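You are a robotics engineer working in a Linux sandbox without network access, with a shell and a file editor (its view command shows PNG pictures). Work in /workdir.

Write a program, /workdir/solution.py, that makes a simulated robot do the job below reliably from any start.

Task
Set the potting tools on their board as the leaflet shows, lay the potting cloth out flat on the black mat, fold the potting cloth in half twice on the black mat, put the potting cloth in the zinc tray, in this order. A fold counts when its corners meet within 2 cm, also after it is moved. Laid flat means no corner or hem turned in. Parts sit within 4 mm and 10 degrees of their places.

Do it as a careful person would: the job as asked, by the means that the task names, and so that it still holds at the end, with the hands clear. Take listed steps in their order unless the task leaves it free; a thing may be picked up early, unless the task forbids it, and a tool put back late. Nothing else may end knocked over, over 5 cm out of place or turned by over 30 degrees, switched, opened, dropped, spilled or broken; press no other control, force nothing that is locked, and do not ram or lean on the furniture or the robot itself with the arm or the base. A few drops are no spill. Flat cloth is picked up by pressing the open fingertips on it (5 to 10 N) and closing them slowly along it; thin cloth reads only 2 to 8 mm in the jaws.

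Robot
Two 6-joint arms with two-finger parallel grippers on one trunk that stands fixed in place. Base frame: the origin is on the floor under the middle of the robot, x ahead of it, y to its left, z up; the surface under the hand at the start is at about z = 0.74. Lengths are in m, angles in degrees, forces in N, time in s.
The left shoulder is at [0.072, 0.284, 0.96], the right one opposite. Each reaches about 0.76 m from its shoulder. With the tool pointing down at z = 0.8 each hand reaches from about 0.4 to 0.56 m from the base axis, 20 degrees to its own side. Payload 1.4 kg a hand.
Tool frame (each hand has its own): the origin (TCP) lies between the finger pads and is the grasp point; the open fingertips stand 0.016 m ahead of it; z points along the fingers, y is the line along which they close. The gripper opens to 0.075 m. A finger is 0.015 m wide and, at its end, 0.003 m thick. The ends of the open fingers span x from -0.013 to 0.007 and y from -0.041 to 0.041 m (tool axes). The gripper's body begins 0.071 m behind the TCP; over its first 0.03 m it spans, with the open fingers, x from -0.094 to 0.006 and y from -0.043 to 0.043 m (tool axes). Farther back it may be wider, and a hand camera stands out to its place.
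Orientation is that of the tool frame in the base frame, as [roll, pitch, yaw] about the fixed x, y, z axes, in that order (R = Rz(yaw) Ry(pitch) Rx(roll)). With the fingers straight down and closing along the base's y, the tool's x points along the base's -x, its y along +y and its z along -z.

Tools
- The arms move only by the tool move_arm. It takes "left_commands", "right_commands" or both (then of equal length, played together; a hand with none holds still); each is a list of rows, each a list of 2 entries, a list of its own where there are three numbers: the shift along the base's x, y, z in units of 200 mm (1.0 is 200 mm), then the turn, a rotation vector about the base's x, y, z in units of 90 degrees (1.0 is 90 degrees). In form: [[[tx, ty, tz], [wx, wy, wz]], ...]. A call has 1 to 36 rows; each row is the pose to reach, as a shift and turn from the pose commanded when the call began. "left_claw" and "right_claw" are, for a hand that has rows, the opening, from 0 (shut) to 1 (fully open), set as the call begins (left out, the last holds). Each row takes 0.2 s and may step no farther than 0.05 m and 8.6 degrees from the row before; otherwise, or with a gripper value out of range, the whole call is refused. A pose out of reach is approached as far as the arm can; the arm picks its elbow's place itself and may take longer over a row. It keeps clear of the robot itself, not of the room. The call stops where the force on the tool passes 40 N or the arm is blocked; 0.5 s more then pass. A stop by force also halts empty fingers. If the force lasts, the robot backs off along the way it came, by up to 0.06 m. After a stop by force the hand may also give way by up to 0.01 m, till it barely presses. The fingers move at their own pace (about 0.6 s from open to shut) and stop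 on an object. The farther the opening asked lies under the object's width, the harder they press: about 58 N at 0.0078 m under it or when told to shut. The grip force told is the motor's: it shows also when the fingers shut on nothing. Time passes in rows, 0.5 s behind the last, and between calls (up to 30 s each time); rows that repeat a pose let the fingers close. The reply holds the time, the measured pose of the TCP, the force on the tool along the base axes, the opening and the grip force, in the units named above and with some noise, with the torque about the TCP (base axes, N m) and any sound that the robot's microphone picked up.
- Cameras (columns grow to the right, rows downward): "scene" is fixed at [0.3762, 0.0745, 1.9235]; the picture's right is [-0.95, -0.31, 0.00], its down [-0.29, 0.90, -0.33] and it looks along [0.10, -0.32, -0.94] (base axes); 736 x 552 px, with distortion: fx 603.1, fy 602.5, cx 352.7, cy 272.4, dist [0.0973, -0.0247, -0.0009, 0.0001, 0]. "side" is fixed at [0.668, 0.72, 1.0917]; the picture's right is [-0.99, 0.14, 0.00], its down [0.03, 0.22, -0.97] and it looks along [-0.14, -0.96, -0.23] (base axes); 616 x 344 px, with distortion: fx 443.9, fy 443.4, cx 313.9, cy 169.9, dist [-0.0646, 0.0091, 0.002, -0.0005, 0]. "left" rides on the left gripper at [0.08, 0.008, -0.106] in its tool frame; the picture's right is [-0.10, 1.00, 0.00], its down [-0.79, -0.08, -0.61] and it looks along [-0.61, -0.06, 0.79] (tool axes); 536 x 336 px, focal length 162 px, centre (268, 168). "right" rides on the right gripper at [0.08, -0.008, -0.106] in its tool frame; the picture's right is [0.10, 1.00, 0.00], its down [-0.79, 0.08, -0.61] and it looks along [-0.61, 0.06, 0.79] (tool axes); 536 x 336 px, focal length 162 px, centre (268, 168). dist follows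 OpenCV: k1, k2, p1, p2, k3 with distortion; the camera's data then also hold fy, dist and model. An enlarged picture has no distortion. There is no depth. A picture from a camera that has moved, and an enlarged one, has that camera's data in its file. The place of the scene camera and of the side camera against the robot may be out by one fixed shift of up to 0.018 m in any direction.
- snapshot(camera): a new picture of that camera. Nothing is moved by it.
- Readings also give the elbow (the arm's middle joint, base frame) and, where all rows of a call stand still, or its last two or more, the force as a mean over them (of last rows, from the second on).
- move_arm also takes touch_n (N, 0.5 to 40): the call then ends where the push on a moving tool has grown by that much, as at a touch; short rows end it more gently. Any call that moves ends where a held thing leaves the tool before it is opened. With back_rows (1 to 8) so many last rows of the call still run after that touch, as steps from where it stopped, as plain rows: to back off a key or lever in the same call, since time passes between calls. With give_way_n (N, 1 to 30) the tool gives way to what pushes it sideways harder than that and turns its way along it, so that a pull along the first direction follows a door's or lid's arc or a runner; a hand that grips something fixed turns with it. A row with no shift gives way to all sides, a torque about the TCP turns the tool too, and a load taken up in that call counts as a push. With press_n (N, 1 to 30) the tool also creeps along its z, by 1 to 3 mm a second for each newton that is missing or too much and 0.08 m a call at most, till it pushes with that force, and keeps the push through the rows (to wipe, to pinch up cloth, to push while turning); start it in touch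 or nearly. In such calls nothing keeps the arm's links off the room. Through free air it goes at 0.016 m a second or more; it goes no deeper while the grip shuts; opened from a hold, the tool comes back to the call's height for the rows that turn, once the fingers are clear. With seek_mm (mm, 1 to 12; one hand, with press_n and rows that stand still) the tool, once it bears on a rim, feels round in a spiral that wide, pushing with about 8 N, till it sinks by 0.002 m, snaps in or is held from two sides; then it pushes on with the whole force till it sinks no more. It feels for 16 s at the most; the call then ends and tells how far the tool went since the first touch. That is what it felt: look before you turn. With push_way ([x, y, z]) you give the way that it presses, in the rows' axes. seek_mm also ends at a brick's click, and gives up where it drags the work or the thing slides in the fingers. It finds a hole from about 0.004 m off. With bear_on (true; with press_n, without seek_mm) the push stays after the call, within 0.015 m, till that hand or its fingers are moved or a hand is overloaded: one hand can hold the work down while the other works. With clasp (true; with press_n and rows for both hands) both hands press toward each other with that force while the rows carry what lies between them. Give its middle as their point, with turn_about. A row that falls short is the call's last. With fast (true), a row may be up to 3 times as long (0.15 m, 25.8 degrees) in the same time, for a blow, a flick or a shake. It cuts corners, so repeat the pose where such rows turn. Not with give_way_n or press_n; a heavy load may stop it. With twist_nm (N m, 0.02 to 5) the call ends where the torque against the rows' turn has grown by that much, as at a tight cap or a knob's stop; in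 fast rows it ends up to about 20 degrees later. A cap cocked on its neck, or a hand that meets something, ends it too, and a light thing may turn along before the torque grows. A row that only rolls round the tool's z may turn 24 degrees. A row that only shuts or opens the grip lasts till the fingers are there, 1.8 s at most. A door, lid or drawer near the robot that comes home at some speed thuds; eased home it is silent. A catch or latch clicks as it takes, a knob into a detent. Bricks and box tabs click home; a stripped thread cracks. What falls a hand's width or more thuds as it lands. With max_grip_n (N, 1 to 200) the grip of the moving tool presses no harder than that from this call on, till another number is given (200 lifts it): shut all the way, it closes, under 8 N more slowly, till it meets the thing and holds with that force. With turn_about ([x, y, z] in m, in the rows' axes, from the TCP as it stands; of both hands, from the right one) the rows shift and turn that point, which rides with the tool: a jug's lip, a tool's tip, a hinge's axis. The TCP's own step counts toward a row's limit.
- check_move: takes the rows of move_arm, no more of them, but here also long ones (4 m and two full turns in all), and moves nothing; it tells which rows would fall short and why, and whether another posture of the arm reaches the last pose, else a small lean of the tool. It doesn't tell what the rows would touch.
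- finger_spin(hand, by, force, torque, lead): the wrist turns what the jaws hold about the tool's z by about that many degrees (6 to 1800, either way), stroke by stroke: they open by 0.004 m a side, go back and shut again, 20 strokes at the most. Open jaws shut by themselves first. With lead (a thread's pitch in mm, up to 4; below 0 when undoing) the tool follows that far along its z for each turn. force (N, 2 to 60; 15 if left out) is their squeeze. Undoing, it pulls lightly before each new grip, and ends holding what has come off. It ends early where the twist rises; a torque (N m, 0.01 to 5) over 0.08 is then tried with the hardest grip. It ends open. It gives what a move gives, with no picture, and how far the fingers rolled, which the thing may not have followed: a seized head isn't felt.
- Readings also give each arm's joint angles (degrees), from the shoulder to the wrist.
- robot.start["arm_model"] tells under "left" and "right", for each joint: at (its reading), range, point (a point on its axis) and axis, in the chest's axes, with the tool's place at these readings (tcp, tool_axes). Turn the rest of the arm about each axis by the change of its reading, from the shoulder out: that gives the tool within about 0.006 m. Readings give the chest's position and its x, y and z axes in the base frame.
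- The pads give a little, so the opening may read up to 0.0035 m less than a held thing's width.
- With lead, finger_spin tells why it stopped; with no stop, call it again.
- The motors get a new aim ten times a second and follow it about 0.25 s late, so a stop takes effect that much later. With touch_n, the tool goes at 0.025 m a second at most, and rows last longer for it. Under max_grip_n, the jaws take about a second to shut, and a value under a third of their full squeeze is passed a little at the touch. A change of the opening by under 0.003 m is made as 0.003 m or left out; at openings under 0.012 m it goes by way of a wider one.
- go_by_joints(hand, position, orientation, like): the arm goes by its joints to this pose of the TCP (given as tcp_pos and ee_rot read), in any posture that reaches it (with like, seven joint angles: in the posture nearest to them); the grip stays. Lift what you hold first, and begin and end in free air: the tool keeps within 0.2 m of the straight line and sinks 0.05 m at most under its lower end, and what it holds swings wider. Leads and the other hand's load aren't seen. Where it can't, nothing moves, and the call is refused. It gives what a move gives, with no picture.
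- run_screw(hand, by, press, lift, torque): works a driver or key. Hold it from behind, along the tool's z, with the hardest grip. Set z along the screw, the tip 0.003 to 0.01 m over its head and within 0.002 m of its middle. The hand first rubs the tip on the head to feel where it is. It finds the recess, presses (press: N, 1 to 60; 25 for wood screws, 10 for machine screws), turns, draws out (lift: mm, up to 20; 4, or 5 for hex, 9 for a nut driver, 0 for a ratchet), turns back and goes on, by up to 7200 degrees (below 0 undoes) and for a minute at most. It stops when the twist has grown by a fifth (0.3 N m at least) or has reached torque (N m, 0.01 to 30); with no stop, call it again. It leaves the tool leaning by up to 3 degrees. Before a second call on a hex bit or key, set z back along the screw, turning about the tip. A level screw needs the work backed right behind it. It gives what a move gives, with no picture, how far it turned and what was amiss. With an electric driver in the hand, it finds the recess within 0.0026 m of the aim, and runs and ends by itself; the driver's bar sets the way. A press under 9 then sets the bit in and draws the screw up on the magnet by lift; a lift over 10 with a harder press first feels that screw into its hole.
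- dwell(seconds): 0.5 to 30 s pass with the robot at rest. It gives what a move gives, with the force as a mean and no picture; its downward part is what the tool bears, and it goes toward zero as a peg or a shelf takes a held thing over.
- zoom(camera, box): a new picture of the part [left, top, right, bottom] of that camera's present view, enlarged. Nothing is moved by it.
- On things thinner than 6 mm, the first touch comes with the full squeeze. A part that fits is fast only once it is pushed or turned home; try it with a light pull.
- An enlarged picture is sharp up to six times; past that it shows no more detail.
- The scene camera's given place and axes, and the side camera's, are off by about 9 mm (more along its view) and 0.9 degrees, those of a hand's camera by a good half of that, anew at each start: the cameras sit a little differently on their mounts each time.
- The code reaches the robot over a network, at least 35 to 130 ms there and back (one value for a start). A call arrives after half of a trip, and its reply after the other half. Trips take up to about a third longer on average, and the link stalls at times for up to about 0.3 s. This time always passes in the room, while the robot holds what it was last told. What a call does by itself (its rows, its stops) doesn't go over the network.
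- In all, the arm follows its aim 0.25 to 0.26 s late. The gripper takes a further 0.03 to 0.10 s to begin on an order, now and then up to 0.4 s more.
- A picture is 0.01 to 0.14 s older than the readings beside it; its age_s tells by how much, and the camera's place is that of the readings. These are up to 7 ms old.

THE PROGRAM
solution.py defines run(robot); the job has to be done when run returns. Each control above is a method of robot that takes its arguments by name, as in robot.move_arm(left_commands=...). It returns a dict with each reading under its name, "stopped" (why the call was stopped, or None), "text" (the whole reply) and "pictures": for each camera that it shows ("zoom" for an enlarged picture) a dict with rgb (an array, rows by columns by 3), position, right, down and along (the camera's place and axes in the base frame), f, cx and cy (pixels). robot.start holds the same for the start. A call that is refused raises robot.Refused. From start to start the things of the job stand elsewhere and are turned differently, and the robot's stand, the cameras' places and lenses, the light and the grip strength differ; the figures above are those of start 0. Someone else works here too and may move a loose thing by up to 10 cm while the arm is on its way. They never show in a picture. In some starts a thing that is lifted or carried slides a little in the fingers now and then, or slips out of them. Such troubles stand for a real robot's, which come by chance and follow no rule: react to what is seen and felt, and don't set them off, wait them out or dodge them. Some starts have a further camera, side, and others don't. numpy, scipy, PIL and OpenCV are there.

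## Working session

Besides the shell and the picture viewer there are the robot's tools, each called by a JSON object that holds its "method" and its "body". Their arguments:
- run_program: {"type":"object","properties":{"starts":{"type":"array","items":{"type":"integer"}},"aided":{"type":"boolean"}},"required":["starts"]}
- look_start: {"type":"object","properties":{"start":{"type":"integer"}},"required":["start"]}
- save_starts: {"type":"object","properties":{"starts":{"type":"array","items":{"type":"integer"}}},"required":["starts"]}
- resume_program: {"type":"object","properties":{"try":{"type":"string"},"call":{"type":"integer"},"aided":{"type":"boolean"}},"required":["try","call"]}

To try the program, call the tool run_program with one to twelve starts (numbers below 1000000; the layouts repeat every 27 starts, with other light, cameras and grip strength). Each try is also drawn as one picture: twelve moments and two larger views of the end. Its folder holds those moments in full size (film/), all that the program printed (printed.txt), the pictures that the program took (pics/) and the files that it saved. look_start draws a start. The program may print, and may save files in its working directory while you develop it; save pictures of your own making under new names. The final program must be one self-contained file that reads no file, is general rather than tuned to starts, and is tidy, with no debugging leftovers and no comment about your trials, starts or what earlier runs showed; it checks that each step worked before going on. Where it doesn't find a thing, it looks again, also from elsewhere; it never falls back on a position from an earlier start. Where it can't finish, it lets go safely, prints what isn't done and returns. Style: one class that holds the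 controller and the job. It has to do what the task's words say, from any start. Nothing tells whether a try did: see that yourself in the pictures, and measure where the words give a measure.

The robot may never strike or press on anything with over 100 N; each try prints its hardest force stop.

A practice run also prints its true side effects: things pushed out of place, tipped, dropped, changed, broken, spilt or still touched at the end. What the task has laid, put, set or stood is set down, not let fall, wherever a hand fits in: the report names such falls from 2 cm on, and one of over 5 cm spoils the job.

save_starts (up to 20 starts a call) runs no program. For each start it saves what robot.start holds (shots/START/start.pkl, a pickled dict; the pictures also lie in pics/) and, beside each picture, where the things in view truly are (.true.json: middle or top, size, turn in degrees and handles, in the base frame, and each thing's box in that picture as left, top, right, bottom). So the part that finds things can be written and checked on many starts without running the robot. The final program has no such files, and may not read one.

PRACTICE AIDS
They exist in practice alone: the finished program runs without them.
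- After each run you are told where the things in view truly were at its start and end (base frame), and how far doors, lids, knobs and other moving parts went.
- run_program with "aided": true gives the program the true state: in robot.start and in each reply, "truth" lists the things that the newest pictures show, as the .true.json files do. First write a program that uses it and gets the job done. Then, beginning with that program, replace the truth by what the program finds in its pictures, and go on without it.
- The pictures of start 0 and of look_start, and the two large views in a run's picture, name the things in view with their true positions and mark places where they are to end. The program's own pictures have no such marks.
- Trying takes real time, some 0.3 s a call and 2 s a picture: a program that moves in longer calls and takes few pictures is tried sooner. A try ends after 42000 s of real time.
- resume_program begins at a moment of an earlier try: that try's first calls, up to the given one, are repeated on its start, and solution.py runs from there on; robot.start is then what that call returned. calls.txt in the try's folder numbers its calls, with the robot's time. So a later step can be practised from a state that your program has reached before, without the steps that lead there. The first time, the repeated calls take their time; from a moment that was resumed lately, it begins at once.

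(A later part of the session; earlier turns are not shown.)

```bash
cd /workdir; cat > t8.py <<'E'
from dev import *
cams=pickle.load(open('tmp/scenecams.pkl','rb'))
ims=[]
for i in (3,9,24,12):
    c=camera_of(start(i)['pictures']['scene']);c.T=cams[i]
    im=ortho(c,pose(p=[0,0,.89]),-.25,.95,-.6,.7,.0025).copy()
    for x in np.arange(-.2,.95,.1):
        for y in np.arange(-.6,.7,.1): cv2.circle(im,(int((x+.25)/.0025),int((.7-y)/.0025)),2 if abs(x)<.01 or abs(y)<.01 else 1,(255,255,0),-1)
    ims.append(im)
montage(ims,'tmp/a.png',4)
E
python3 t8.py
```

```text
(no output)
```

View /workdir/tmp/a.png

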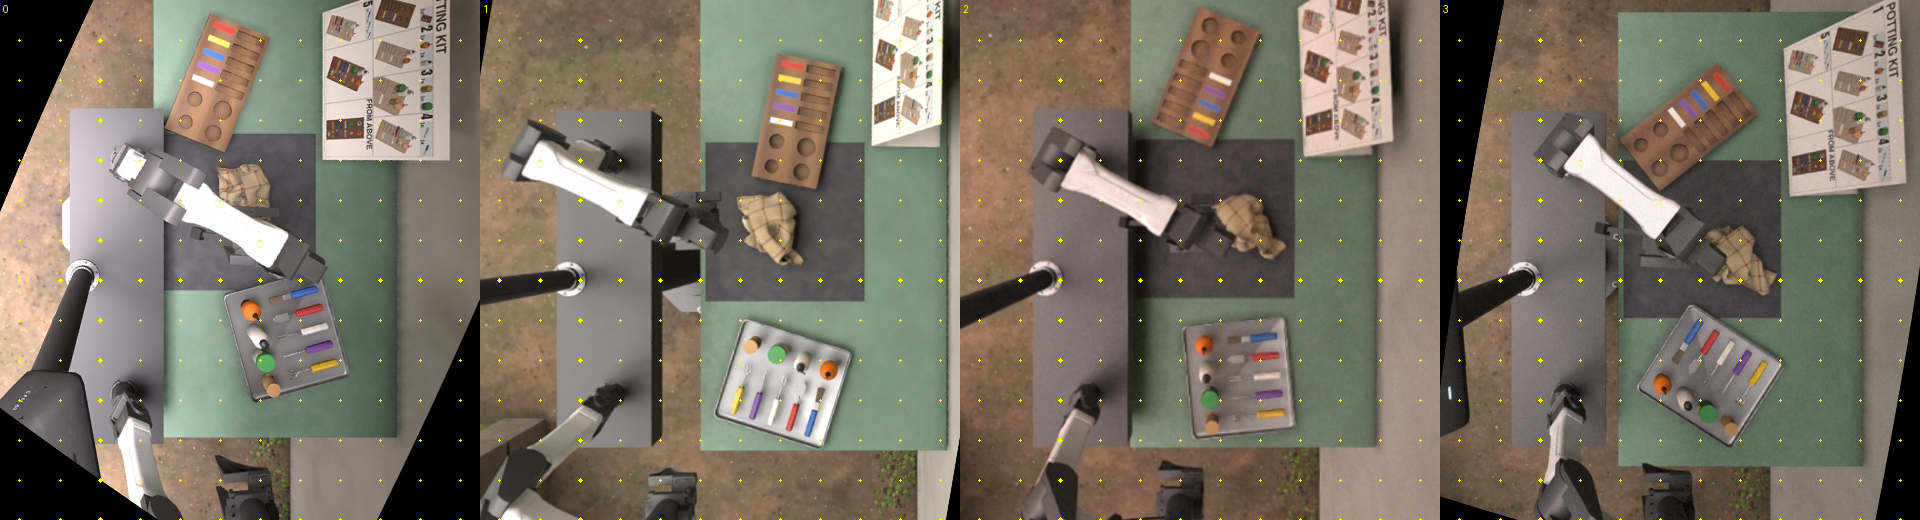

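```bash
cd /workdir
cat > src/c_body.py <<'E'


# ---------------------------------------------------------------- the robot's own shape and errors

PLATFORM = (np.array([0.04, 0.0, 0.83]), np.array([0.12, 0.43, 0.032]))
FULL_GAP, TIP = 0.075, 0.016


def nominal_mount(hand):
    s = SIDE[hand]
    along, right = unit([-0.6085, -0.0595 * s, 0.7913]), unit([-0.0973 * s, 0.9953, 0.0])
    return pose(np.array([right, np.cross(along, right), along]).T, [0.0795, 0.008 * s, -0.106])


MOUNT = {h: nominal_mount(h) for h in HANDS}
# Spreads of an arm's errors: joint zeros, backlash, sag of joints 2 to 5, its foot, and its camera's turn and shift.
ERROR_SPREAD = np.concatenate([np.radians([2.0] * 6), np.radians([0.1, 0.1, 0.1, 0.25, 0.25, 0.4]),
                               np.radians([1.5, 1.5, 2.0, 2.0]), [0.0015, 0.0015, 0.003], np.radians([0.6] * 3), [0.004] * 3])
FRICTION_BAND = np.radians([0.35, 1.3, 0.85, 0.55, 0.62, 0.58])


def joint_errors(errors, q, sense):
    """True less read joint angles; sense is the way each joint last moved."""
    pitch = q[..., 1] + q[..., 2] + q[..., 3]
    hand = 0.14 * np.sin(pitch)
    fore = hand + FOREARM * np.sin(q[..., 1] + q[..., 2] - FOREARM_SET)
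    zero = np.zeros_like(hand)
    levers = np.stack([zero, fore + UPPER_ARM * np.sin(q[..., 1]) - 0.35, fore - 0.25, hand, 0.07 * np.cos(q[..., 4]), zero], -1)
    return errors[:6] + errors[6:12] * sense + np.r_[0, errors[12:16], 0] * levers


def true_pose(hand, errors, q, sense):
    return shifted(tool_pose(hand, q + joint_errors(errors, q, sense)), errors[16:19])


def true_mount(hand, errors):
    return nudged(MOUNT[hand], errors[19:25])


def friction_load(q):
    """The shoulder's friction grows with the arm's reach; factors on FRICTION_BAND."""
    reach = UPPER_ARM * math.sin(q[1]) + 0.5 * FOREARM * math.sin(q[1] + q[2] - FOREARM_SET)
    return np.array([1, 0.3 + 2.5 * abs(reach), 1, 1, 1, 1])


def box_corners(middle, half):
    return np.asarray(middle) + np.array(list(itertools.product((-1, 1), repeat=3))) * half


def paint_hull(mask, cam, points):
    """Paints the convex hull of the points that lie in front of the camera."""
    points = points[(points - cam.T[:3, 3]) @ cam.T[:3, 2] > 0.008]
    if len(points) > 2:
        pixels = np.clip(project(cam, points), -4000, 4000)
        cv2.fillConvexPoly(mask, cv2.convexHull(np.round(pixels).astype(np.int32)), 1)


def hand_blocks(gap):
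    """Convex pieces that hold a gripper with this opening, as corner points in its tool frame."""
    fingers = [np.array([[x, s * (gap / 2 + y), z] for z, xs, thick in ((TIP, (-0.013, 0.007), 0.003), (-0.075, (-0.1, 0.007), 0.03))
                         for x in xs for y in (0, thick)]) for s in (1, -1)]
    return fingers + [box_corners([-0.044, 0, -0.087], [0.052, 0.06, 0.018]), box_corners([-0.044, 0, -0.14], [0.04, 0.04, 0.04])]


def cover(cam, mask):
    """Blanks every colour where the mask is set."""
    cam.covered = mask > 0
    cam.tones[cam.covered] = (5.0, 5.0, 0.0)
    cam.maps = {}
    return cam
E
cat > src/g_arms.py <<'E'


class PottingJob:
    """Drives the two arms through the whole job."""

    def __init__(self, robot):
        self.robot = robot
        self.reading = robot.start
        self.errors = {h: np.zeros(len(ERROR_SPREAD)) for h in HANDS}
        self.band = {h: FRICTION_BAND.copy() for h in HANDS}
        self.aim = {h: self.motor_angles(h) for h in HANDS}
        self.sense = {h: np.zeros(6) for h in HANDS}
        self.aim_lost = dict.fromkeys(HANDS, False)
        self.lags = {h: [] for h in HANDS}
        self.calibrated = False
        self.gains = {name: colour_gain(p["rgb"]) for name, p in robot.start["pictures"].items()}
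        self.scene_pose = None
        self.mat = self.board = self.tray = None

    # ------------------------------------------------------------ moving

    def motor_angles(self, hand):
        return solve_arm(hand, read_pose(self.reading, hand))[0]

    def where(self, hand):
        return true_pose(hand, self.errors[hand], self.motor_angles(hand), self.sense[hand])

    def gap(self, hand):
        return self.reading[hand + "_finger_gap"]

    def angles_for(self, hand, T):
        """Motor angles that put the tool at these true poses, backlash aside, and their slack."""
        q, slack = solve_arm(hand, pose(p=-self.errors[hand][16:19]) @ T)
        q = q - joint_errors(self.errors[hand], q, 0.0)
        return q, np.minimum(slack + 0.07 * (slack > 0), np.minimum(q - JOINT_LOW, JOINT_HIGH - q).min(-1))

    def aims_along(self, hand, path):
        """Motor aims that lead each joint along a path through its friction band and backlash."""
        anchor, sense = self.motor_angles(hand), self.sense[hand].copy()
        play = self.errors[hand][6:12]
        lag = self.aim[hand] - anchor
        anchor = anchor + play * sense
        aims, senses = [], []
        for q in path:
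            moving = np.abs(q - anchor) > 0.0015
            way = np.sign(q - anchor)
            band = self.band[hand] * friction_load(q)
            stuck = np.clip(lag * way, band, 1.6 * band) if len(path) == 1 else band
            lag, sense, anchor = np.where(moving, way * stuck, lag), np.where(moving, way, sense), np.where(moving, q, anchor)
            aims.append(np.clip(anchor - play * sense + lag, JOINT_LOW, JOINT_HIGH))
            senses.append(sense)
        return aims, senses

    def play(self, paths, claws=None, still=1, free=False, **options):
        """Runs joint paths of one or both hands together; returns why it was stopped, or None."""
        count = max(len(p) for p in paths.values())
        plans = {h: self.aims_along(h, p) for h, p in paths.items()}
        stretch = 3 if options.get("fast") else 1
        rows, last = [], {h: self.aim[h] for h in paths}
        for i in range(count):
            goal = {h: plans[h][0][min(i, len(paths[h]) - 1)] for h in paths}
            steps = [inverse(tool_pose(h, last[h])) @ tool_pose(h, goal[h]) for h in paths]
            parts = math.ceil(max(max(norm(S[:3, 3]) / 0.047, norm(turn_of(S)) / 0.142) for S in steps) / stretch + 1e-9)
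            rows += [{h: last[h] + (goal[h] - last[h]) * (k + 1) / parts for h in paths} for k in range(parts)]
            last = goal
        rows += [last] * still
        start = {h: self.motor_angles(h) for h in paths}
        for first in range(0, len(rows), 36):
            call = dict(options)
            for h in paths:
                A = tool_pose(h, self.aim[h])
                goals = [tool_pose(h, row[h]) for row in rows[first:first + 36]]
                call[h + "_commands"] = [[((T[:3, 3] - A[:3, 3]) / 0.2).tolist(),
                                          (turn_of(T[:3, :3] @ A[:3, :3].T) / (math.pi / 2)).tolist()] for T in goals]
                if claws and h in claws:
                    call[h + "_claw"] = float(np.clip(claws[h] / FULL_GAP, 0, 1))
            self.reading = self.robot.move_arm(**call)
            for h in paths:
                self.aim[h] = rows[first:first + 36][-1][h]
            if self.reading["stopped"]:
                break
        for h in paths:
            self.update_aim(h, start[h], plans[h][1][-1], free, self.reading["stopped"] or "press_n" in options)
        return self.reading["stopped"]

    def update_aim(self, hand, before, sense, free, lost):
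        """Keeps track of where the motors are aimed, which a stop or a pressing move leaves unknown."""
        q = self.motor_angles(hand)
        moved = np.abs(q - before) > 0.003
        self.sense[hand] = np.where(moved, np.sign(q - before) if lost else sense, self.sense[hand])
        if lost:
            self.aim[hand], self.aim_lost[hand] = q, True
        elif free:
            far = (q - before) * sense > 0.02
            if not self.calibrated and not self.aim_lost[hand]:
                self.lags[hand].append((self.aim[hand] - q, far * sense * friction_load(q)))
                return
            expected = q + sense * self.band[hand] * friction_load(q)
            self.aim[hand] = self.aim[hand] + far * (expected - self.aim[hand]) * (1.0 if self.aim_lost[hand] else 0.5)
            self.aim_lost[hand] = self.aim_lost[hand] and not far[1:4].all()

    def line(self, hand, goal, step=0.04, start=None):
        """Joint path of a straight move, one entry for each 0.2 s."""
        start = self.where(hand) if start is None else start
        count = math.ceil(max(norm(goal[:3, 3] - start[:3, 3]) / step, norm(turn_of(inverse(start) @ goal)) / 0.13, 1e-9))
        return list(self.angles_for(hand, np.array([blend(start, goal, (i + 1) / count) for i in range(count)]))[0])

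    def swing(self, hand, goal, start=None):
        """Joint path with all joints turning evenly to these motor angles."""
        start = self.motor_angles(hand) if start is None else start
        poses = [tool_pose(hand, start + (goal - start) * s) for s in np.linspace(0, 1, 9)]
        steps = [inverse(A) @ B for A, B in zip(poses, poses[1:])]
        count = math.ceil(8 * max(max(norm(S[:3, 3]) / 0.045, norm(turn_of(S)) / 0.136) for S in steps) + 1e-9)
        return [start + (goal - start) * (i + 1) / count for i in range(count)]

    def settle(self, hand, goal, within=0.0012, tries=4):
        """Nudges the tool until it rests at a pose; returns the distance left."""
        for _ in range(tries):
            now = self.where(hand)
            if norm(goal[:3, 3] - now[:3, 3]) < within and norm(turn_of(inverse(now) @ goal)) < 0.012:
                break
            if self.play({hand: [self.angles_for(hand, goal)[0]]}):
                break
        return norm(goal[:3, 3] - self.where(hand)[:3, 3])

    def set_jaws(self, hand, gap, rows=3, **options):
        return self.play({hand: [self.motor_angles(hand) + self.errors[hand][6:12] * self.sense[hand]]}, {hand: gap}, rows - 1, **options)

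    # ------------------------------------------------------------ looking

    def picture(self, name, box=None):
        """A developed picture with the camera at its best known pose and the robot blanked out."""
        if box is None:
            cam = camera_of(self.robot.snapshot(camera=name)["pictures"][name])
            if self.gains.get(name) is None:
                self.gains[name] = colour_gain(cam.rgb)
        else:
            cam = camera_of(self.robot.zoom(camera=name, box=[int(round(b)) for b in box])["pictures"]["zoom"])
        if name in HANDS:
            cam.angles, cam.sense = solve_arm(name, cam.T @ inverse(MOUNT[name]))[0], self.sense[name].copy()
            cam.T = true_pose(name, self.errors[name], cam.angles, cam.sense) @ true_mount(name, self.errors[name])
        elif self.scene_pose is not None:
            cam.T = self.scene_pose
        gain = self.gains[name]
        return cover(develop(cam, np.ones(3) if gain is None else gain), self.robot_mask(cam, name))

    def robot_mask(self, cam, name):
        mask = np.zeros(cam.rgb.shape[:2], np.uint8)
        paint_hull(mask, cam, box_corners(*PLATFORM))
        for hand in HANDS:
            T = cam.T @ inverse(true_mount(hand, self.errors[hand])) if hand == name else self.where(hand)
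            for block in hand_blocks(self.gap(hand)):
                paint_hull(mask, cam, apply(T, block))
            if hand != name:
                joints = np.vstack([SHOULDER[hand] - 0.08 * UP, arm_joints(hand, self.motor_angles(hand))])
                for a, b in zip(joints, joints[1:]):
                    paint_hull(mask, cam, np.vstack([box_corners(a, 0.035), box_corners(b, 0.035)]))
        return cv2.dilate(mask, np.ones((5, 5), np.uint8))

    def park(self, hands=HANDS):
        """Folds arms out to their sides, clear of the table and of the scene camera's view."""
        goal = np.radians([-100, -5, 105, 70, 90, 0])
        self.play({h: self.swing(h, goal) for h in hands}, free=True)

    def survey(self):
        """Finds mat, board and tray in the scene camera and fits that camera's pose to them."""
        cam = self.picture("scene")
        mat, board = find_mat(cam)[0], find_board(cam)[0]

        def views(v):
            c, b = moved_camera(cam, nudged(cam.T, v)), slid(board, v[9:])
            return [(c, slid(mat, v[6:9]), MAT_EDGES, None), (c, b, lambda: board_edges(c, b), None)]

        fit = fit_outlines(views, [0.015] * 3 + [0.012] * 3 + [0.02, 0.02, 0.05] * 2, (8, 5, 3, 2))
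        self.scene_pose, self.mat, self.board = nudged(cam.T, fit.v), slid(mat, fit.v[6:9]), slid(board, fit.v[9:])
        self.tray = find_tray(moved_camera(cam, self.scene_pose))[0]
        return fit

    def sight_landmarks(self, cam, spread, reaches):
        """Fits a hand camera's pose to the mat and the board."""
        def views(v):
            c = moved_camera(cam, nudged(cam.T, v))
            return [(c, self.mat, MAT_EDGES, None), (c, self.board, lambda: board_edges(c, self.board), None)]

        return fit_outlines(views, np.repeat(spread, 3), reaches)

    def calibration_poses(self, hand, count):
        """Well spread postures, high over the table, from which the hand camera sees the mat's edges."""
        rng = np.random.default_rng(0)
        rim = apply(self.mat, MAT_EDGES[0].points[::6])
        options = []
        for _ in range(1500):
            p = np.r_[self.mat[:2, 3] + rng.uniform(-0.42, 0.42, 2), rng.uniform(0.94, 1.02)]
            out = heading(p - SHOULDER[hand])
            T = pose(hand_axes(out + rng.uniform(-1.6, 1.6), rng.uniform(0, 0.7), out + rng.uniform(-1.2, 1.2)), p)
            q, slack = solve_arm(hand, T)
            if slack < 0.1 or p[0] < 0.27 or SIDE[hand] * p[1] < -0.2 or abs(out) > 1.3 or not self.clear_of_leaflet(p, 0.14):
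                continue
            v = apply(inverse(T @ MOUNT[hand]), rim)
            n = v[:, :2] / np.maximum(v[:, 2:], 1e-3)
            seen = (np.abs(n[:, 0]) < 1.6) & (np.abs(n[:, 1]) < 1.0) & ((n[:, 1] < -0.1) | (np.abs(n[:, 0]) > 0.8))
            options.append((seen.mean(), q))
        options = np.array([q for _, q in sorted(options, key=lambda o: -o[0])[:max(3 * count, len(options) // 2)]])
        chosen, scale = [options[0]], np.array([1.5, 1.5, 1.0, 1.0, 1.5, 0.6])
        while len(chosen) < count:
            chosen.append(options[np.min([np.linalg.norm((options - c) * scale, axis=1) for c in chosen], 0).argmax()])
        route = [min(chosen, key=lambda q: q[0])]
        while len(route) < count:
            route.append(min((q for q in chosen if not any(q is r for r in route)), key=lambda q: np.abs(q - route[-1]).max()))
        return route

    def clear_of_leaflet(self, p, margin):
        return True if self.board is None else (apply(inverse(self.table_frame()), p)[0] < 0.27 - margin + 0.05)

    def table_frame(self):
        """The mat's pose turned so that its x points from the robot toward the back of the table."""
        across = unit(self.board[:2, 3] - self.tray[:2, 3])
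        yaw = heading(self.mat[:, 0])
        yaw += round(wrap(heading(across) - math.pi / 2 - yaw) / (math.pi / 2)) * math.pi / 2
        return flat_pose(*self.mat[:3, 3], yaw)

    def fit_arms(self, sightings):
        """Fits both arms' errors and the place of the surveyed table to the hand cameras' poses."""
        size = len(ERROR_SPREAD)
        spread = np.r_[ERROR_SPREAD, ERROR_SPREAD, 0.025, 0.025, 0.02]
        noise = np.diag([0.004 ** 2] * 3 + [0.001 ** 2] * 3)
        whiten = [np.linalg.inv(np.linalg.cholesky(s.covariance + noise)) for s in sightings]

        def table_move(v):
            return slid(self.mat, v[-3:]) @ inverse(self.mat)

        def misses(w):
            v, out = w * spread, [w]
            move = table_move(v) @ inverse(self.mat @ inverse(self.mat))
            for s, W in zip(sightings, whiten):
                errors = v[:size] if s.hand == "left" else v[size:2 * size]
                model = true_pose(s.hand, errors, s.angles, s.sense) @ true_mount(s.hand, errors)
                seen = move @ self.mat @ s.from_mat
                miss = W @ np.r_[turn_of(model[:3, :3] @ seen[:3, :3].T), model[:3, 3] - seen[:3, 3]]
                out.append(miss / (1 + miss @ miss / 40) ** 0.35)
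            return np.concatenate(out)

        start = np.r_[self.errors["left"], self.errors["right"], 0, 0, 0] / spread
        result = optimize.least_squares(misses, start, method="lm", xtol=1e-4, ftol=1e-4)
        v = result.x * spread
        move = table_move(v)
        self.errors = {"left": v[:size], "right": v[size:2 * size]}
        self.scene_pose, self.mat, self.board, self.tray = (move @ T for T in (self.scene_pose, self.mat, self.board, self.tray))
        return np.linalg.norm(result.fun[len(spread):].reshape(-1, 6), axis=1)

    def learn_friction(self, hand):
        lag, drive = (np.array(x) for x in zip(*self.lags[hand]))
        for j in range(6):
            used = drive[:, j] != 0
            A = np.vstack([np.c_[drive[used, j], np.ones(used.sum())], [[1.0, 0], [0, 0.7]]])
            self.band[hand][j], bias = np.linalg.lstsq(A, np.r_[lag[used, j], FRICTION_BAND[j], 0], rcond=None)[0]
            self.aim[hand][j] -= bias

    def calibrate(self):
        """Each hand looks at the table from several postures; that gives its arm's errors and the scene camera's."""
        sightings = []
        for hand in HANDS:
            views = []
            for q in self.calibration_poses(hand, 9):
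                self.play({hand: self.swing(hand, q)}, still=2, free=True)
                views.append(self.picture(hand))
            self.park([hand])
            gains = [g for g in (colour_gain(cam.rgb) for cam in views) if g is not None]
            self.gains[hand] = np.median(gains, 0)
            for cam in views:
                cover(develop(cam, self.gains[hand]), cam.covered)
                fit = self.sight_landmarks(cam, (0.06, 0.02), (30, 20, 12, 7, 4, 2))
                sightings.append(NS(hand=hand, angles=cam.angles, sense=cam.sense, covariance=fit.covariance, fit=fit, cam=cam,
                                    from_mat=inverse(self.mat) @ nudged(cam.T, fit.v)))
        self.sightings = sightings
        misses = self.fit_arms(sightings)
        for hand in HANDS:
            self.learn_friction(hand)
        self.calibrated = True
        return misses
E
cat > mk.sh <<'E'
#!/bin/bash
cat /workdir/src/[a-y]_*.py /workdir/exp/devhead.py /workdir/exp/$1.py > /workdir/solution.py
E
cat > exp/devhead.py <<'E'


import pickle, time
np.set_printoptions(precision=3, suppress=True, linewidth=200)
LOG = open('dev.txt', 'w')
def log(*a):
    print(*a, file=LOG); LOG.flush()
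def slim(cam):
    return {k: v for k, v in vars(cam).items() if k not in ('image', 'tones', 'maps')}
def things(r):
    return {t['name']: t for t in r['truth']}
E
python3 - <<'E'
s=open('dev.py').read()
s=s.replace("for f in sorted(glob.glob('/workdir/src/[a-f]_*.py')): exec(compile(open(f).read(),f,'exec'))","_src=''.join(open(f).read() for f in sorted(glob.glob('/workdir/src/[a-y]_*.py')));open('/workdir/tmp/_all.py','w').write(_src);exec(compile(_src,'/workdir/tmp/_all.py','exec'))")
s+='''
def last(n=1):
    d=sorted(glob.glob('/workdir/runs/*'));k=sorted(set(os.path.basename(x)[:3] for x in d))[-n]
    return [x for x in d if os.path.basename(x).startswith(k)]
def cam_from(d,gain=None):
    c=NS(**d);develop(c,colour_gain(c.rgb) if gain is None else gain)
    return cover(c,d['covered']) if 'covered' in d else c
def dots(im,px,col=(0,255,255),r=0):
    for u in np.reshape(px,(-1,2)): cv2.circle(im,tuple(np.clip(np.round(u),-9999,9999).astype(int).tolist()),r,col,-1)
'''
open('dev.py','w').write(s)
E
cat > exp/cal2.py <<'E'
def run(robot):
    j=PottingJob(robot); D={}
    j.park(); f=j.survey(); log('survey',f.good,f.share)
    D['scene0']=slim(j.picture('scene'))
    m=j.calibrate(); log('miss',m)
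    for s in j.sightings: log(s.hand,s.fit.good,round(s.fit.share,2),np.degrees(s.fit.v[:3]),s.fit.v[3:]*1e3)
    for h in HANDS:
        e=j.errors[h]; log(h,np.degrees(e[:16]),e[16:19]*1e3,np.degrees(e[19:22]),e[22:]*1e3,'band',np.degrees(j.band[h]))
    log('mat',j.mat[:3,3],np.degrees(heading(j.mat[:,0])),'board',j.board[:3,3],np.degrees(heading(j.board[:,0])),'tray',j.tray[:3,3])
    D['sight']=[(s.hand,slim(s.cam),s.from_mat) for s in j.sightings]
    D['scene']=slim(j.picture('scene')); D['state']={k:getattr(j,k) for k in ('errors','band','gains','scene_pose','mat','board','tray')}
    pickle.dump(D,open('log.pkl','wb'))
    F=j.table_frame()
    # gripper views
    D['hull']=[];D['tips']=[]
    for h in HANDS:
        p=np.array([.42,SIDE[h]*.3,.98]); T=pose(hand_axes(0,.3),p)
        j.play({h:j.swing(h,j.angles_for(h,T)[0])},free=True); log('first',(j.where(h)-T)[:3,3]*1e3)
        for d in ([0,0,-.02],[.003,0,0],[0,.002,0],[0,0,.01],[-.01,.01,0]):
            T=shifted(T,d); j.play({h:j.line(h,T,.01)},free=True); a=(j.where(h)-T)[:3,3]*1e3; c=j.reading['clock']; r=j.settle(h,T); log('line',a,'settled',round(r*1e3,1),j.reading['clock']-c)
        pic=robot.snapshot(camera=h)['pictures'][h]; log('mount',(inverse(read_pose(j.reading,h))@camera_of(pic).T-MOUNT[h])[:3].ravel()*1e3)
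        for g in (.075,.03,0):
            j.set_jaws(h,g); D['tips'].append((h,j.gap(h),slim(j.picture(h,[188,110,348,210])),slim(j.picture(h)),j.where(h)))
        j.set_jaws(h,.075)
        j.park([h])
    pickle.dump(D,open('log.pkl','wb'))
E
./mk.sh cal2; python3 -c "
from dev import *
print(tool_pose('left',np.radians([-100, -5, 105, 70, 90, 0])),tool_pose('right',np.radians([-100, -5, 105, 70, 90, 0])))"
```

```text
[[ 0.171  -0.9848 -0.0302  0.0171]
 [-0.9698 -0.1736  0.171   0.5433]
 [-0.1736  0.     -0.9848  0.9953]
 [ 0.      0.      0.      1.    ]] [[ 0.171   0.9848 -0.0302  0.0171]
 [ 0.9698 -0.1736 -0.171  -0.5433]
 [-0.1736  0.     -0.9848  0.9953]
 [ 0.      0.      0.      1.    ]]
```

{"method": "run_program", "body": {"starts": [6,8,1]}}

```text
start 6: the program ran to its end; ended at 140 s after 104 calls; force stops 0; side effects: none; picture: runs/008_start6/film.png
truly, at the start (base frame, m): tool board middle [0.202, 0.525, 0.751], turned -40.0 degrees; red mini spade middle [0.477, 0.034, 0.755], turned -43.0 degrees; yellow mini rake middle [0.587, 0.152, 0.756], turned -43.0 degrees; blue mini brush middle [0.438, -0.004, 0.755], turned -43.0 degrees; purple mini dibber middle [0.55, 0.113, 0.755], turned -43.0 degrees; white mini fork middle [0.514, 0.072, 0.755], turned -43.0 degrees; squeeze bottle middle [0.583, -0.044, 0.808], turned -133.0 degrees; air blower middle [0.532, -0.098, 0.801], turned -133.0 degrees; sealed powder tub middle [0.634, 0.01, 0.768], turned -133.0 degrees; twine spool middle [0.685, 0.064, 0.77], turned -133.0 degrees; potting cloth middle [0.408, 0.31, 0.766], its own corners [[0.274, 0.296, 0.743], [0.392, 0.304, 0.743], [0.561, 0.289, 0.743], [0.351, 0.321, 0.77]], 19% lying open; black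 mat top [0.379, 0.308, 0.742], turned -45.0 degrees; kit tray top [0.547, 0.042, 0.745], turned -133.0 degrees
truly, at the end (base frame, m): tool board middle [0.202, 0.525, 0.751], turned -40.0 degrees; red mini spade middle [0.477, 0.034, 0.755], turned -43.0 degrees; yellow mini rake middle [0.587, 0.152, 0.756], turned -43.0 degrees; blue mini brush middle [0.438, -0.004, 0.755], turned -43.0 degrees; purple mini dibber middle [0.55, 0.113, 0.755], turned -43.0 degrees; white mini fork middle [0.514, 0.072, 0.755], turned -43.0 degrees; squeeze bottle middle [0.583, -0.044, 0.808], turned -133.0 degrees; air blower middle [0.532, -0.098, 0.801], turned -133.0 degrees; sealed powder tub middle [0.634, 0.01, 0.768], turned -133.0 degrees; twine spool middle [0.685, 0.064, 0.77], turned -133.0 degrees; potting cloth middle [0.408, 0.31, 0.766], its own corners [[0.274, 0.296, 0.743], [0.392, 0.304, 0.743], [0.561, 0.289, 0.743], [0.351, 0.321, 0.77]], 19% lying open; kit tray top [0.547, 0.042, 0.745], turned -133.0 degrees; leaflet middle [0.326, 0.829, 0.873], turned -43.0 degrees

start 8: the program ran to its end; ended at 124 s after 87 calls; force stops 0; side effects: none; picture: runs/008_start8/film.png
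truly, at the start (base frame, m): tool board middle [0.191, 0.478, 0.751], turned -102.0 degrees; red mini spade middle [0.574, -0.119, 0.754], turned 36.0 degrees; yellow mini rake middle [0.479, 0.012, 0.756], turned 36.0 degrees; blue mini brush middle [0.604, -0.164, 0.754], turned 36.0 degrees; purple mini dibber middle [0.51, -0.032, 0.755], turned 36.0 degrees; white mini fork middle [0.543, -0.074, 0.754], turned 36.0 degrees; squeeze bottle middle [0.671, -0.029, 0.808], turned -54.0 degrees; air blower middle [0.714, -0.089, 0.8], turned -54.0 degrees; sealed powder tub middle [0.628, 0.031, 0.769], turned -54.0 degrees; twine spool middle [0.584, 0.091, 0.771], turned -54.0 degrees; potting cloth middle [0.408, 0.239, 0.766], its own corners [[0.274, 0.225, 0.743], [0.392, 0.233, 0.743], [0.561, 0.218, 0.743], [0.351, 0.25, 0.77]], 19% lying open; black mat top [0.379, 0.238, 0.742], turned -45.0 degrees; kit tray top [0.58, -0.048, 0.745], turned -54.0 degrees
truly, at the end (base frame, m): tool board middle [0.191, 0.478, 0.751], turned -102.0 degrees; red mini spade middle [0.574, -0.119, 0.754], turned 36.0 degrees; yellow mini rake middle [0.479, 0.012, 0.756], turned 36.0 degrees; blue mini brush middle [0.604, -0.164, 0.754], turned 36.0 degrees; purple mini dibber middle [0.51, -0.032, 0.755], turned 36.0 degrees; white mini fork middle [0.543, -0.074, 0.754], turned 36.0 degrees; squeeze bottle middle [0.671, -0.029, 0.808], turned -54.0 degrees; air blower middle [0.714, -0.089, 0.8], turned -54.0 degrees; sealed powder tub middle [0.628, 0.031, 0.769], turned -54.0 degrees; twine spool middle [0.584, 0.091, 0.771], turned -54.0 degrees; potting cloth middle [0.408, 0.239, 0.766], its own corners [[0.274, 0.225, 0.743], [0.392, 0.233, 0.743],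 [0.561, 0.218, 0.743], [0.351, 0.25, 0.77]], 19% lying open; black mat top [0.379, 0.238, 0.742], turned -45.0 degrees; kit tray top [0.58, -0.048, 0.745], turned -54.0 degrees; leaflet middle [0.364, 0.732, 0.873], turned -45.0 degrees

start 1: the program ran to its end; ended at 138 s after 97 calls; force stops 0; side effects: none; picture: runs/008_start1/film.png
truly, at the start (base frame, m): tool board middle [0.442, 0.427, 0.751], turned -147.0 degrees; red mini spade middle [0.462, -0.362, 0.753], turned -13.0 degrees; yellow mini rake middle [0.497, -0.204, 0.754], turned -13.0 degrees; blue mini brush middle [0.448, -0.414, 0.753], turned -13.0 degrees; purple mini dibber middle [0.484, -0.256, 0.753], turned -13.0 degrees; white mini fork middle [0.474, -0.309, 0.753], turned -13.0 degrees; squeeze bottle middle [0.593, -0.374, 0.807], turned -103.0 degrees; air blower middle [0.576, -0.446, 0.8], turned -103.0 degrees; sealed powder tub middle [0.609, -0.302, 0.767], turned -103.0 degrees; twine spool middle [0.625, -0.23, 0.769], turned -103.0 degrees; potting cloth middle [0.44, 0.089, 0.764], its own corners [[0.339, 0.162, 0.743], [0.428, 0.092, 0.743], [0.546, 0.012, 0.743], [0.366, 0.131, 0.77]], 20% lying open; black mat top [0.436, 0.1, 0.742], turned -90.0 degrees; kit tray top [0.518, -0.319, 0.744], turned -103.0 degrees; zinc tray middle [0.518, -0.319, 0.748], turned -103.0 degrees
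truly, at the end (base frame, m): tool board middle [0.442, 0.427, 0.751], turned -147.0 degrees; red mini spade middle [0.462, -0.362, 0.753], turned -13.0 degrees; yellow mini rake middle [0.497, -0.204, 0.754], turned -13.0 degrees; blue mini brush middle [0.448, -0.414, 0.753], turned -13.0 degrees; purple mini dibber middle [0.484, -0.256, 0.753], turned -13.0 degrees; white mini fork middle [0.474, -0.309, 0.753], turned -13.0 degrees; squeeze bottle middle [0.593, -0.374, 0.807], turned -103.0 degrees; air blower middle [0.576, -0.446, 0.8], turned -103.0 degrees; sealed powder tub middle [0.609, -0.302, 0.767], turned -103.0 degrees; twine spool middle [0.625, -0.23, 0.769], turned -103.0 degrees; potting cloth middle [0.44, 0.089, 0.764], its own corners [[0.339, 0.162, 0.743], [0.428, 0.092, 0.743], [0.546, 0.012, 0.743], [0.366, 0.131, 0.77]], 20% lying open; black mat top [0.436, 0.1, 0.742], turned -90.0 degrees; kit tray top [0.518, -0.319, 0.744], turned -103.0 degrees
```

```bash
cd /workdir; for d in runs/008*; do echo $d; cat $d/dev.txt; done
```

```text
runs/008_start1
survey 559 0.9254966887417219
miss [1.075 1.109 1.056 1.439 1.801 1.514 0.997 0.964 2.211 2.913 2.256 2.307 0.991 2.417 2.352 1.691 1.45  2.245]
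left 405 0.84 [1.657 1.51  0.425] [18.762  7.138  4.575]
left 418 0.81 [2.116 0.16  0.197] [18.091  7.219  6.048]
left 287 0.87 [ 2.479  1.159 -0.897] [18.035  7.169  1.823]
left 305 0.54 [ 1.921  1.282 -0.066] [27.966  0.461  4.921]
left 101 1.0 [ 1.27  -3.057 -0.249] [11.405  3.771 -1.692]
left 111 0.83 [ 2.141 -2.176 -0.061] [19.535  0.218  8.698]
left 145 0.87 [ 2.033 -1.693 -0.481] [13.768 10.825 -0.486]
left 354 0.76 [ 2.66  -0.313 -0.632] [10.559 -0.001 -7.369]
left 355 0.75 [ 1.906  0.156 -1.134] [ 5.548  1.661 -5.313]
right 114 0.89 [-2.015 -0.965  3.053] [12.351  1.634  2.229]
right 406 0.75 [-3.272 -1.913  2.392] [22.334  0.356 -0.175]
right 216 0.83 [-4.621 -0.217  2.324] [13.141  4.609  5.142]
right 100 0.88 [-4.819 -0.088  2.449] [15.228 -3.458  1.576]
right 458 0.76 [-2.958 -2.169  2.923] [25.647  1.791 -2.95 ]
right 227 0.4 [-2.288  1.201  3.261] [16.32  12.675 11.372]
right 274 0.48 [-2.556 -0.711  2.281] [ 9.949  5.506 11.699]
right 154 0.29 [-4.941 -1.167  2.597] [7.843 9.461 5.494]
right 197 0.38 [-3.039 -0.934  2.599] [12.657  1.685  9.164]
left [ 1.009 -0.216  0.718 -0.068  2.403 -0.216 -0.068  0.02   0.013 -0.005 -0.146 -0.188  1.36   0.215  0.409 -0.635] [-0.001 -2.802  1.756] [-0.223  0.122 -0.211] [ 1.565  4.847 -0.938] band [0.16  1.149 0.726 0.637 0.79  0.755]
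right [-0.074  0.226 -0.102  1.823  1.911 -3.329 -0.008 -0.047  0.003 -0.041 -0.107 -0.006  2.129  1.212  1.013 -0.225] [0.071 2.823 0.541] [ 0.017 -0.074 -0.595] [-5.448  6.44  -7.715] band [0.026 1.289 0.82  0.586 0.738 0.486]
mat [0.432 0.096 0.742] -0.3310216136688275 board [0.44  0.424 0.761] -147.06773403067496 tray [ 0.512 -0.323  0.745]
first [-2.266 -2.915  0.819]
line [ 0.45   0.392 -0.334] settled 0.7 0.0
line [ 0.389 -0.214 -1.48 ] settled 1.1 3.0999999999999943
line [-0.613 -0.203 -1.467] settled 3.2 4.200000000000003
line [ 0.563 -0.632 -1.769] settled 0.8 1.0
line [ 1.369  0.639 -2.237] settled 0.5 1.0999999999999943
mount [-0.092  0.783 -0.998 -0.493 -0.009  0.138 -0.315 -0.731  0.219 -1.024 -0.793  0.364]
first [-1.656  1.669  1.648]
line [-1.99  -0.923  0.496] settled 0.3 1.0
line [ 1.668 -0.141 -0.1  ] settled 0.9 4.200000000000003
line [ 0.285 -1.264 -0.279] settled 0.6 2.0999999999999943
line [ 1.75  -1.467 -1.358] settled 0.8 2.0999999999999943
line [-1.084 -1.965 -2.636] settled 0.7 1.0999999999999943
mount [ 0.882  0.326 -0.282  2.63  -0.087  0.273  1.076 -1.141 -0.65  -0.386 -0.298  2.069]
runs/008_start6
survey 317 0.5532286212914486
miss [2.771 2.73  2.435 2.417 2.027 4.109 1.681 1.097 1.704 0.939 1.23  2.023 0.932 0.836 0.99  1.023 1.242 1.545]
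left 123 0.75 [-4.654  2.693  3.765] [14.383 -7.181  0.83 ]
left 108 0.88 [-2.176  0.318  4.164] [15.593 -4.376 -7.745]
left 56 0.54 [3.348 2.067 4.965] [ 1.57  18.367 10.824]
left 212 0.55 [ 4.307 -0.141  3.655] [25.203 25.082  1.877]
left 49 0.38 [2.952 3.98  4.506] [ -2.657  16.893 -11.352]
left 71 0.88 [-0.811  2.877  3.082] [-2.809 -0.639 -2.247]
left 269 0.47 [4.435 2.866 4.538] [29.656 12.003 -2.953]
left 186 0.6 [1.625 0.206 3.94 ] [22.484 16.777 -5.511]
left 79 0.14 [-1.965  5.227  3.818] [32.19   9.39   4.024]
right 171 0.34 [ 2.043 -1.073 -2.162] [ 9.324 20.987 -3.52 ]
right 262 0.52 [ 3.109 -0.464 -2.409] [ 7.215 18.556 -4.575]
right 145 0.25 [ 3.363 -1.914 -3.781] [ 6.681 14.877 -5.133]
right 220 0.4 [ 2.195 -1.243 -2.566] [ 8.28  18.068 -4.09 ]
right 225 0.45 [ 3.997 -1.327 -2.469] [ 9.852 21.338 -9.324]
right 243 0.42 [ 2.422 -1.22  -2.746] [ 5.462 24.551 -8.23 ]
right 151 0.58 [ 2.937 -1.974 -2.801] [ 7.181 30.747 -3.732]
right 59 0.56 [ 4.106 -1.532 -2.394] [12.611 21.003 -1.67 ]
right 82 0.4 [ 4.321  0.246 -2.063] [ 3.382 15.077  8.589]
left [-2.543 -0.201  1.191  3.532  1.91   4.587 -0.086 -0.058 -0.014  0.102  0.042 -0.011  1.214  0.212  1.035 -0.253] [ 0.835  0.394 -1.87 ] [ 0.494  0.064 -0.465] [ 7.709  1.58  -7.413] band [0.297 1.238 0.86  0.55  0.838 0.646]
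right [ 2.398 -0.529  0.27  -3.09  -0.349  2.157 -0.03  -0.014 -0.039  0.003 -0.114 -0.09   1.126  0.446  0.739 -0.249] [-0.691 -0.384 -2.444] [-0.078  0.321  0.187] [ 2.91  -0.046  0.079] band [0.142 1.206 0.635 0.783 0.815 0.699]
mat [0.361 0.326 0.742] 47.5335913243866 board [0.174 0.534 0.761] -37.045260216749746 tray [0.542 0.069 0.745]
first [-3.415 -3.06   1.764]
line [-1.416  2.26  -0.869] settled 0.8 0.9000000000000057
line [1.611 1.595 1.462] settled 0.9 3.9000000000000057
line [-1.275  0.641 -1.278] settled 0.9 2.0
line [2.328 0.602 2.723] settled 0.4 4.0
line [-0.093  2.236 -1.76 ] settled 2.8 3.799999999999997
mount [-0.252  0.091 -0.078 -0.444 -0.025  0.108 -0.539 -0.622  0.49  -0.13  -0.101 -0.018]
first [-1.477  0.308 -0.564]
line [0.356 1.203 1.511] settled 0.8 2.9000000000000057
line [0.171 0.087 0.441] settled 0.5 0.0
line [ 0.716 -0.98   0.726] settled 0.6 1.0
line [-1.212 -0.683 -3.39 ] settled 0.9 2.9000000000000057
line [ 2.362 -3.131  1.096] settled 2.2 4.1000000000000085
mount [ 0.839  0.495 -0.507 -0.246 -0.083  1.106 -0.071 -0.926  0.787 -0.497 -0.384 -0.05 ]
runs/008_start8
survey 111 0.1837748344370861
miss [1.036 1.121 2.137 0.984 0.736 0.916 1.088 1.122 1.983 1.049 1.224 1.119 0.638 0.49  0.984 0.956 1.047 1.622]
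left 71 0.61 [-0.678  0.459  2.443] [-6.05  11.522 22.068]
left 69 0.73 [-0.332 -0.216  2.457] [-4.237  3.594 -2.188]
left 75 0.16 [0.155 0.782 1.841] [-10.056   9.881  -5.526]
left 68 0.65 [-1.911 -0.686  1.653] [-12.169   7.559  11.58 ]
left 78 0.16 [-2.402  0.219  2.108] [-11.647  17.485   6.608]
left 88 0.15 [-2.333 -0.414  1.209] [-18.667  13.857   5.563]
left 95 0.18 [-2.421 -0.365  1.54 ] [-14.369  17.181   5.984]
left 69 0.14 [-0.944  0.354  1.912] [-14.362  13.035   4.749]
left 54 0.11 [1.499 1.699 1.73 ] [-3.532  4.709  6.842]
right 63 0.2 [ 0.892 -1.363  0.94 ] [-5.96   8.69  -2.277]
right 75 0.13 [ 0.798 -1.592  0.183] [-12.329  14.393   1.891]
right 63 0.51 [ 0.571 -0.103  0.866] [-3.161  9.068  2.961]
right 93 0.24 [ 0.771 -0.59   0.475] [-13.377  10.417   2.297]
right 102 0.27 [ 1.396 -1.401  0.383] [-5.919  6.521  1.571]
right 84 0.17 [ 0.648 -1.541  0.658] [-9.049 16.    -1.148]
right 80 0.16 [ 0.951 -1.222  0.315] [-12.554  14.131  -6.491]
right 69 0.13 [ 0.474 -0.968  0.518] [-11.072  10.849   6.851]
right 80 0.15 [ 0.162 -0.29   0.738] [-16.596  20.853   5.572]
left [-0.937 -0.105 -0.3    0.851 -1.79   1.46  -0.013 -0.032  0.047 -0.162 -0.037 -0.085  2.148 -0.069  0.085  0.017] [0.051 0.564 0.569] [-0.03  -0.214 -0.162] [ 3.059  0.833 -8.588] band [0.09  1.332 0.95  0.762 0.607 0.569]
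right [ 0.188 -0.162  0.16  -1.179 -0.478 -0.156  0.065 -0.046 -0.037 -0.111 -0.031  0.023  0.995  0.802  1.26  -0.225] [-0.077 -0.516 -0.534] [ 0.606 -0.162 -0.155] [ 4.837  2.597 -6.69 ] band [0.058 1.137 0.655 0.746 0.74  0.631]
mat [0.379 0.239 0.742] 45.70224272183527 board [ 0.532 -0.06   0.761] -144.88407080030302 tray [ 0.585 -0.043  0.745]
first [-1.258  0.664 -0.282]
line [-1.507 -0.298 -1.735] settled 0.7 1.0
line [0.066 0.313 0.356] settled 0.5 0.0
line [0.755 0.324 0.294] settled 0.9 0.0
line [ 1.184 -0.557  1.674] settled 0.8 1.8999999999999915
line [-0.401 -1.561  0.038] settled 0.7 0.9000000000000057
mount [-0.023  1.2   -1.547 -0.387 -0.003 -0.585  0.73  -0.603 -1.111 -1.469 -1.138  0.218]
first [-2.393  0.335  0.152]
line [0.731 1.151 1.319] settled 1.1 1.9000000000000057
line [-2.221 -0.056 -1.   ] settled 1.1 0.9000000000000057
line [ 1.633 -1.232  0.314] settled 0.8 0.8999999999999915
line [-0.738 -0.06  -0.177] settled 0.8 0.0
line [ 1.771 -2.789 -2.329] settled 1.0 1.0
mount [ 0.596  1.222 -1.485 -0.218 -0.058  0.258  0.627 -0.909 -0.16  -1.539 -1.192  0.071]
```

```bash
cd /workdir; cat > t9.py <<'E'
from dev import *
h='left'
P0=np.array([[.06,.3,.96],[.08,.3,.96],[.08,.3,1.224],[.02,.3,1.469],[.02,.3,1.543],[.02,.3,1.543]]);A0=np.array([[0,0,-1],[0,1,0],[0,1,0],[0,1,0],[-1,0,0],[0,1,0.]])
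T0=tool_pose(h,np.zeros(6))
def fk(q,dP,dA):
    T=np.eye(4)
    for j in range(6):
        R=turn(unit(A0[j]+dA[j])*q[j]);p=P0[j]+dP[j];T=T@pose(R,p-R@p)
    return T@T0
for run in ('006_start1','006_start23'):
    out=pickle.load(open(f'tmp/{run}.pkl','rb'))
    Q=[solve_arm(h,o[0]@inverse(MOUNT[h]))[0] for o in out]
    D=[np.zeros(6)]+[np.sign(b-a) for a,b in zip(Q,Q[1:])]
    keep=[i for i,o in enumerate(out) if o[2]>250 and o[3]>.85 and o[7] is None and i>0]
    def res(v,use):
        E=[];e=v[:25].copy();e[16:19]*=use[0]
        for i in keep:
            q=Q[i]+joint_errors(e,Q[i],D[i])
            T=shifted(fk(q,use[1]*v[25:43].reshape(6,3),use[2]*v[43:61].reshape(6,3)),e[16:19])@true_mount(h,e)
            E.append(np.r_[turn_of(T[:3,:3]@out[i][1][:3,:3].T)*.2,T[:3,3]-out[i][1][:3,3]])
        return np.r_[np.ravel(E),v[:16]*.005,v[16:19]*.02,v[19:22]*.02,v[22:25]*.02,v[25:43]*.1,v[43:]*.05]
    for use in ((0,0,0),(1,0,0),(1,1,0),(1,1,1)):
        r=optimize.least_squares(res,np.zeros(61),args=(use,));E=r.fun[:-61].reshape(-1,6)
        print(run,use,len(keep),'rot',np.degrees(E[:,:3].std(0)/.2).round(2),'pos',(E[:,3:].std(0)*1000).round(1))
        v=r.x;print('  off',np.degrees(v[:6]).round(1),'bl',np.degrees(v[6:12]).round(2),'sag',np.degrees(v[12:16]).round(1),'base',(v[16:19]*1e3).round(1),'mount',np.degrees(v[19:22]).round(1),(v[22:25]*1e3).round(1))
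        if use[1]: print('  dP',(v[25:43]*1e3).round(1).reshape(6,3).tolist())
        if use[2]: print('  dA',np.degrees(v[43:]).round(1).reshape(6,3).tolist())
E
python3 t9.py
```

```text
006_start1 (0, 0, 0) 33 rot [0.28 0.32 0.14] pos [1.7 1.3 0.7]
  off [ 1.5 -0.8  1.4 -0.9  2.9  0.4] bl [-0.02 -0.11 -0.07 -0.05 -0.12 -0.23] sag [0.4 1.6 0.2 5.5] base [ 0. -0.  0.] mount [-0.1  0.4 -0.1] [1.  6.  0.1]
006_start1 (1, 0, 0) 33 rot [0.22 0.25 0.16] pos [0.8 0.8 0.5]
  off [ 0.7 -1.2  0.3  0.3  2.6 -0.3] bl [-0.09 -0.07 -0.04 -0.13 -0.03 -0.18] sag [ 1.7 -1.8  4.4  2.8] base [ 0.1 -5.6 -7.1] mount [-0.3  0.4 -0. ] [ 0.5  6.2 -0.6]
006_start1 (1, 1, 0) 33 rot [0.21 0.25 0.16] pos [0.8 0.7 0.5]
  off [ 0.6 -1.   0.4 -0.1  2.6 -0.4] bl [-0.07 -0.07 -0.02 -0.1  -0.04 -0.18] sag [ 1.7 -2.6  8.6  1.4] base [ 1.7 -5.2 -4.4] mount [-0.3  0.4 -0. ] [ 1.1  7.5 -1.5]
  dP [[-0.8, 0.2, 0.0], [1.0, -0.0, -0.4], [-0.1, 0.0, -0.4], [-0.7, -0.0, -2.6], [0.0, -0.5, 1.6], [0.6, 0.0, 1.3]]
006_start1 (1, 1, 1) 33 rot [0.09 0.18 0.13] pos [0.7 0.7 0.5]
  off [ 0.7 -1.   0.3  0.2  2.6 -0.1] bl [-0.08 -0.05  0.   -0.09 -0.12 -0.21] sag [ 2.  -2.5  6.9  6. ] base [ 1.  -6.1 -5.3] mount [-0.2  0.4 -0.1] [ 0.2  8.3 -0.4]
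  dP [[-0.0, 1.4, 0.0], [0.3, 0.0, -0.3], [-0.1, 0.0, -0.5], [0.3, 0.0, -2.8], [0.0, -1.7, 0.9], [-0.5, -0.0, 2.2]]
  dA [[0.8, 0.6, 0.0], [-0.0, -0.0, 0.2], [0.1, -0.0, 0.2], [0.1, -0.0, 0.3], [0.0, -0.1, 0.0], [-0.0, -0.0, 0.0]]
006_start23 (0, 0, 0) 39 rot [0.45 0.51 0.44] pos [2.7 2.4 1.7]
  off [ 1.2  1.2 -2.   2.4  1.4 -3. ] bl [-0.28  0.01  0.23 -0.38 -0.33 -0.57] sag [-0.8  4.7  1.9  6.5] base [-0.  0. -0.] mount [0.4 0.2 0.2] [3.8 0.9 5.5]
006_start23 (1, 0, 0) 39 rot [0.34 0.38 0.37] pos [1.2 1.3 1.2]
  off [-0.1 -1.1  1.9  0.7  1.  -4.2] bl [-0.06 -0.1   0.03 -0.34 -0.22 -0.73] sag [ 3.1 -2.1  9.3  6.1] base [13.6 -6.2 -0.2] mount [0.3 0.  0.3] [3.4 0.4 2.5]
006_start23 (1, 1, 0) 39 rot [0.33 0.37 0.38] pos [1.1 1.2 1.1]
  off [-0.1 -1.7  2.2  1.   1.  -4.2] bl [-0.1  -0.1   0.01 -0.38 -0.21 -0.72] sag [3.4 2.5 6.7 4.6] base [10.1 -6.5  5.4] mount [ 0.3 -0.   0.2] [1.9 3.9 2.4]
  dP [[1.2, -0.1, -0.0], [-0.1, -0.0, -4.0], [0.8, 0.0, -2.5], [0.2, -0.0, -1.0], [0.0, -0.1, 3.9], [-1.7, 0.0, 3.6]]
006_start23 (1, 1, 1) 39 rot [0.25 0.34 0.38] pos [1.1 1.1 1. ]
  off [-0.8 -1.8  2.3  1.4  0.5 -3.8] bl [-0.13 -0.11 -0.01 -0.4  -0.3  -0.74] sag [ 3.2  3.2  4.8 13. ] base [ 9.  -8.7  5.7] mount [0.3 0.1 0.2] [1.3 4.2 4.6]
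  dP [[1.8, 2.1, 0.0], [-0.8, 0.0, -4.5], [1.1, 0.0, -2.5], [0.8, 0.0, -0.8], [0.0, -2.2, 3.9], [-2.6, -0.0, 4.0]]
  dA [[1.2, 0.3, 0.0], [0.4, -0.0, 0.0], [0.4, -0.0, 0.3], [-0.1, -0.0, -0.0], [0.0, -0.5, 0.1], [-0.2, -0.0, -0.0]]
```

```bash
cd /workdir; python3 - <<'E'
s=open('src/c_body.py').read()
s=s.replace("[0.0795, 0.008 * s, -0.106]","[0.0792, 0.008 * s - 0.0007, -0.106]").replace("np.radians([1.5, 1.5, 2.0, 2.0]), [0.0015, 0.0015, 0.003]","np.radians([2.0, 2.0, 5.0, 4.0]), [0.012, 0.012, 0.008]")
open('src/c_body.py','w').write(s)
E
python3 -c "
from dev import *
ims=[]
for i in (6,8):
    D=pickle.load(open(f'runs/008_start{i}/log.pkl','rb'));c=D['scene0'];im=c['rgb'].copy()
    cs=cv2.findContours(c['covered'].astype(np.uint8),cv2.RETR_LIST,cv2.CHAIN_APPROX_NONE)[0];cv2.drawContours(im,cs,-1,(255,0,255),1);ims.append(im)
montage(ims,'tmp/a.png',2)
ims=[]
for h,g,z,f,T in D['tips']:
    im=z['rgb'].copy();dots(im,project(NS(**z),apply(NS(**z).T@inverse(true_mount(h,D['state']['errors'][h])),[[x,s*g/2,TIP] for x in(-.013,.007) for s in(1,-1)])),r=1);ims.append(im)
montage(ims,'tmp/b.png',3)
"
```

```text
(no output)
```

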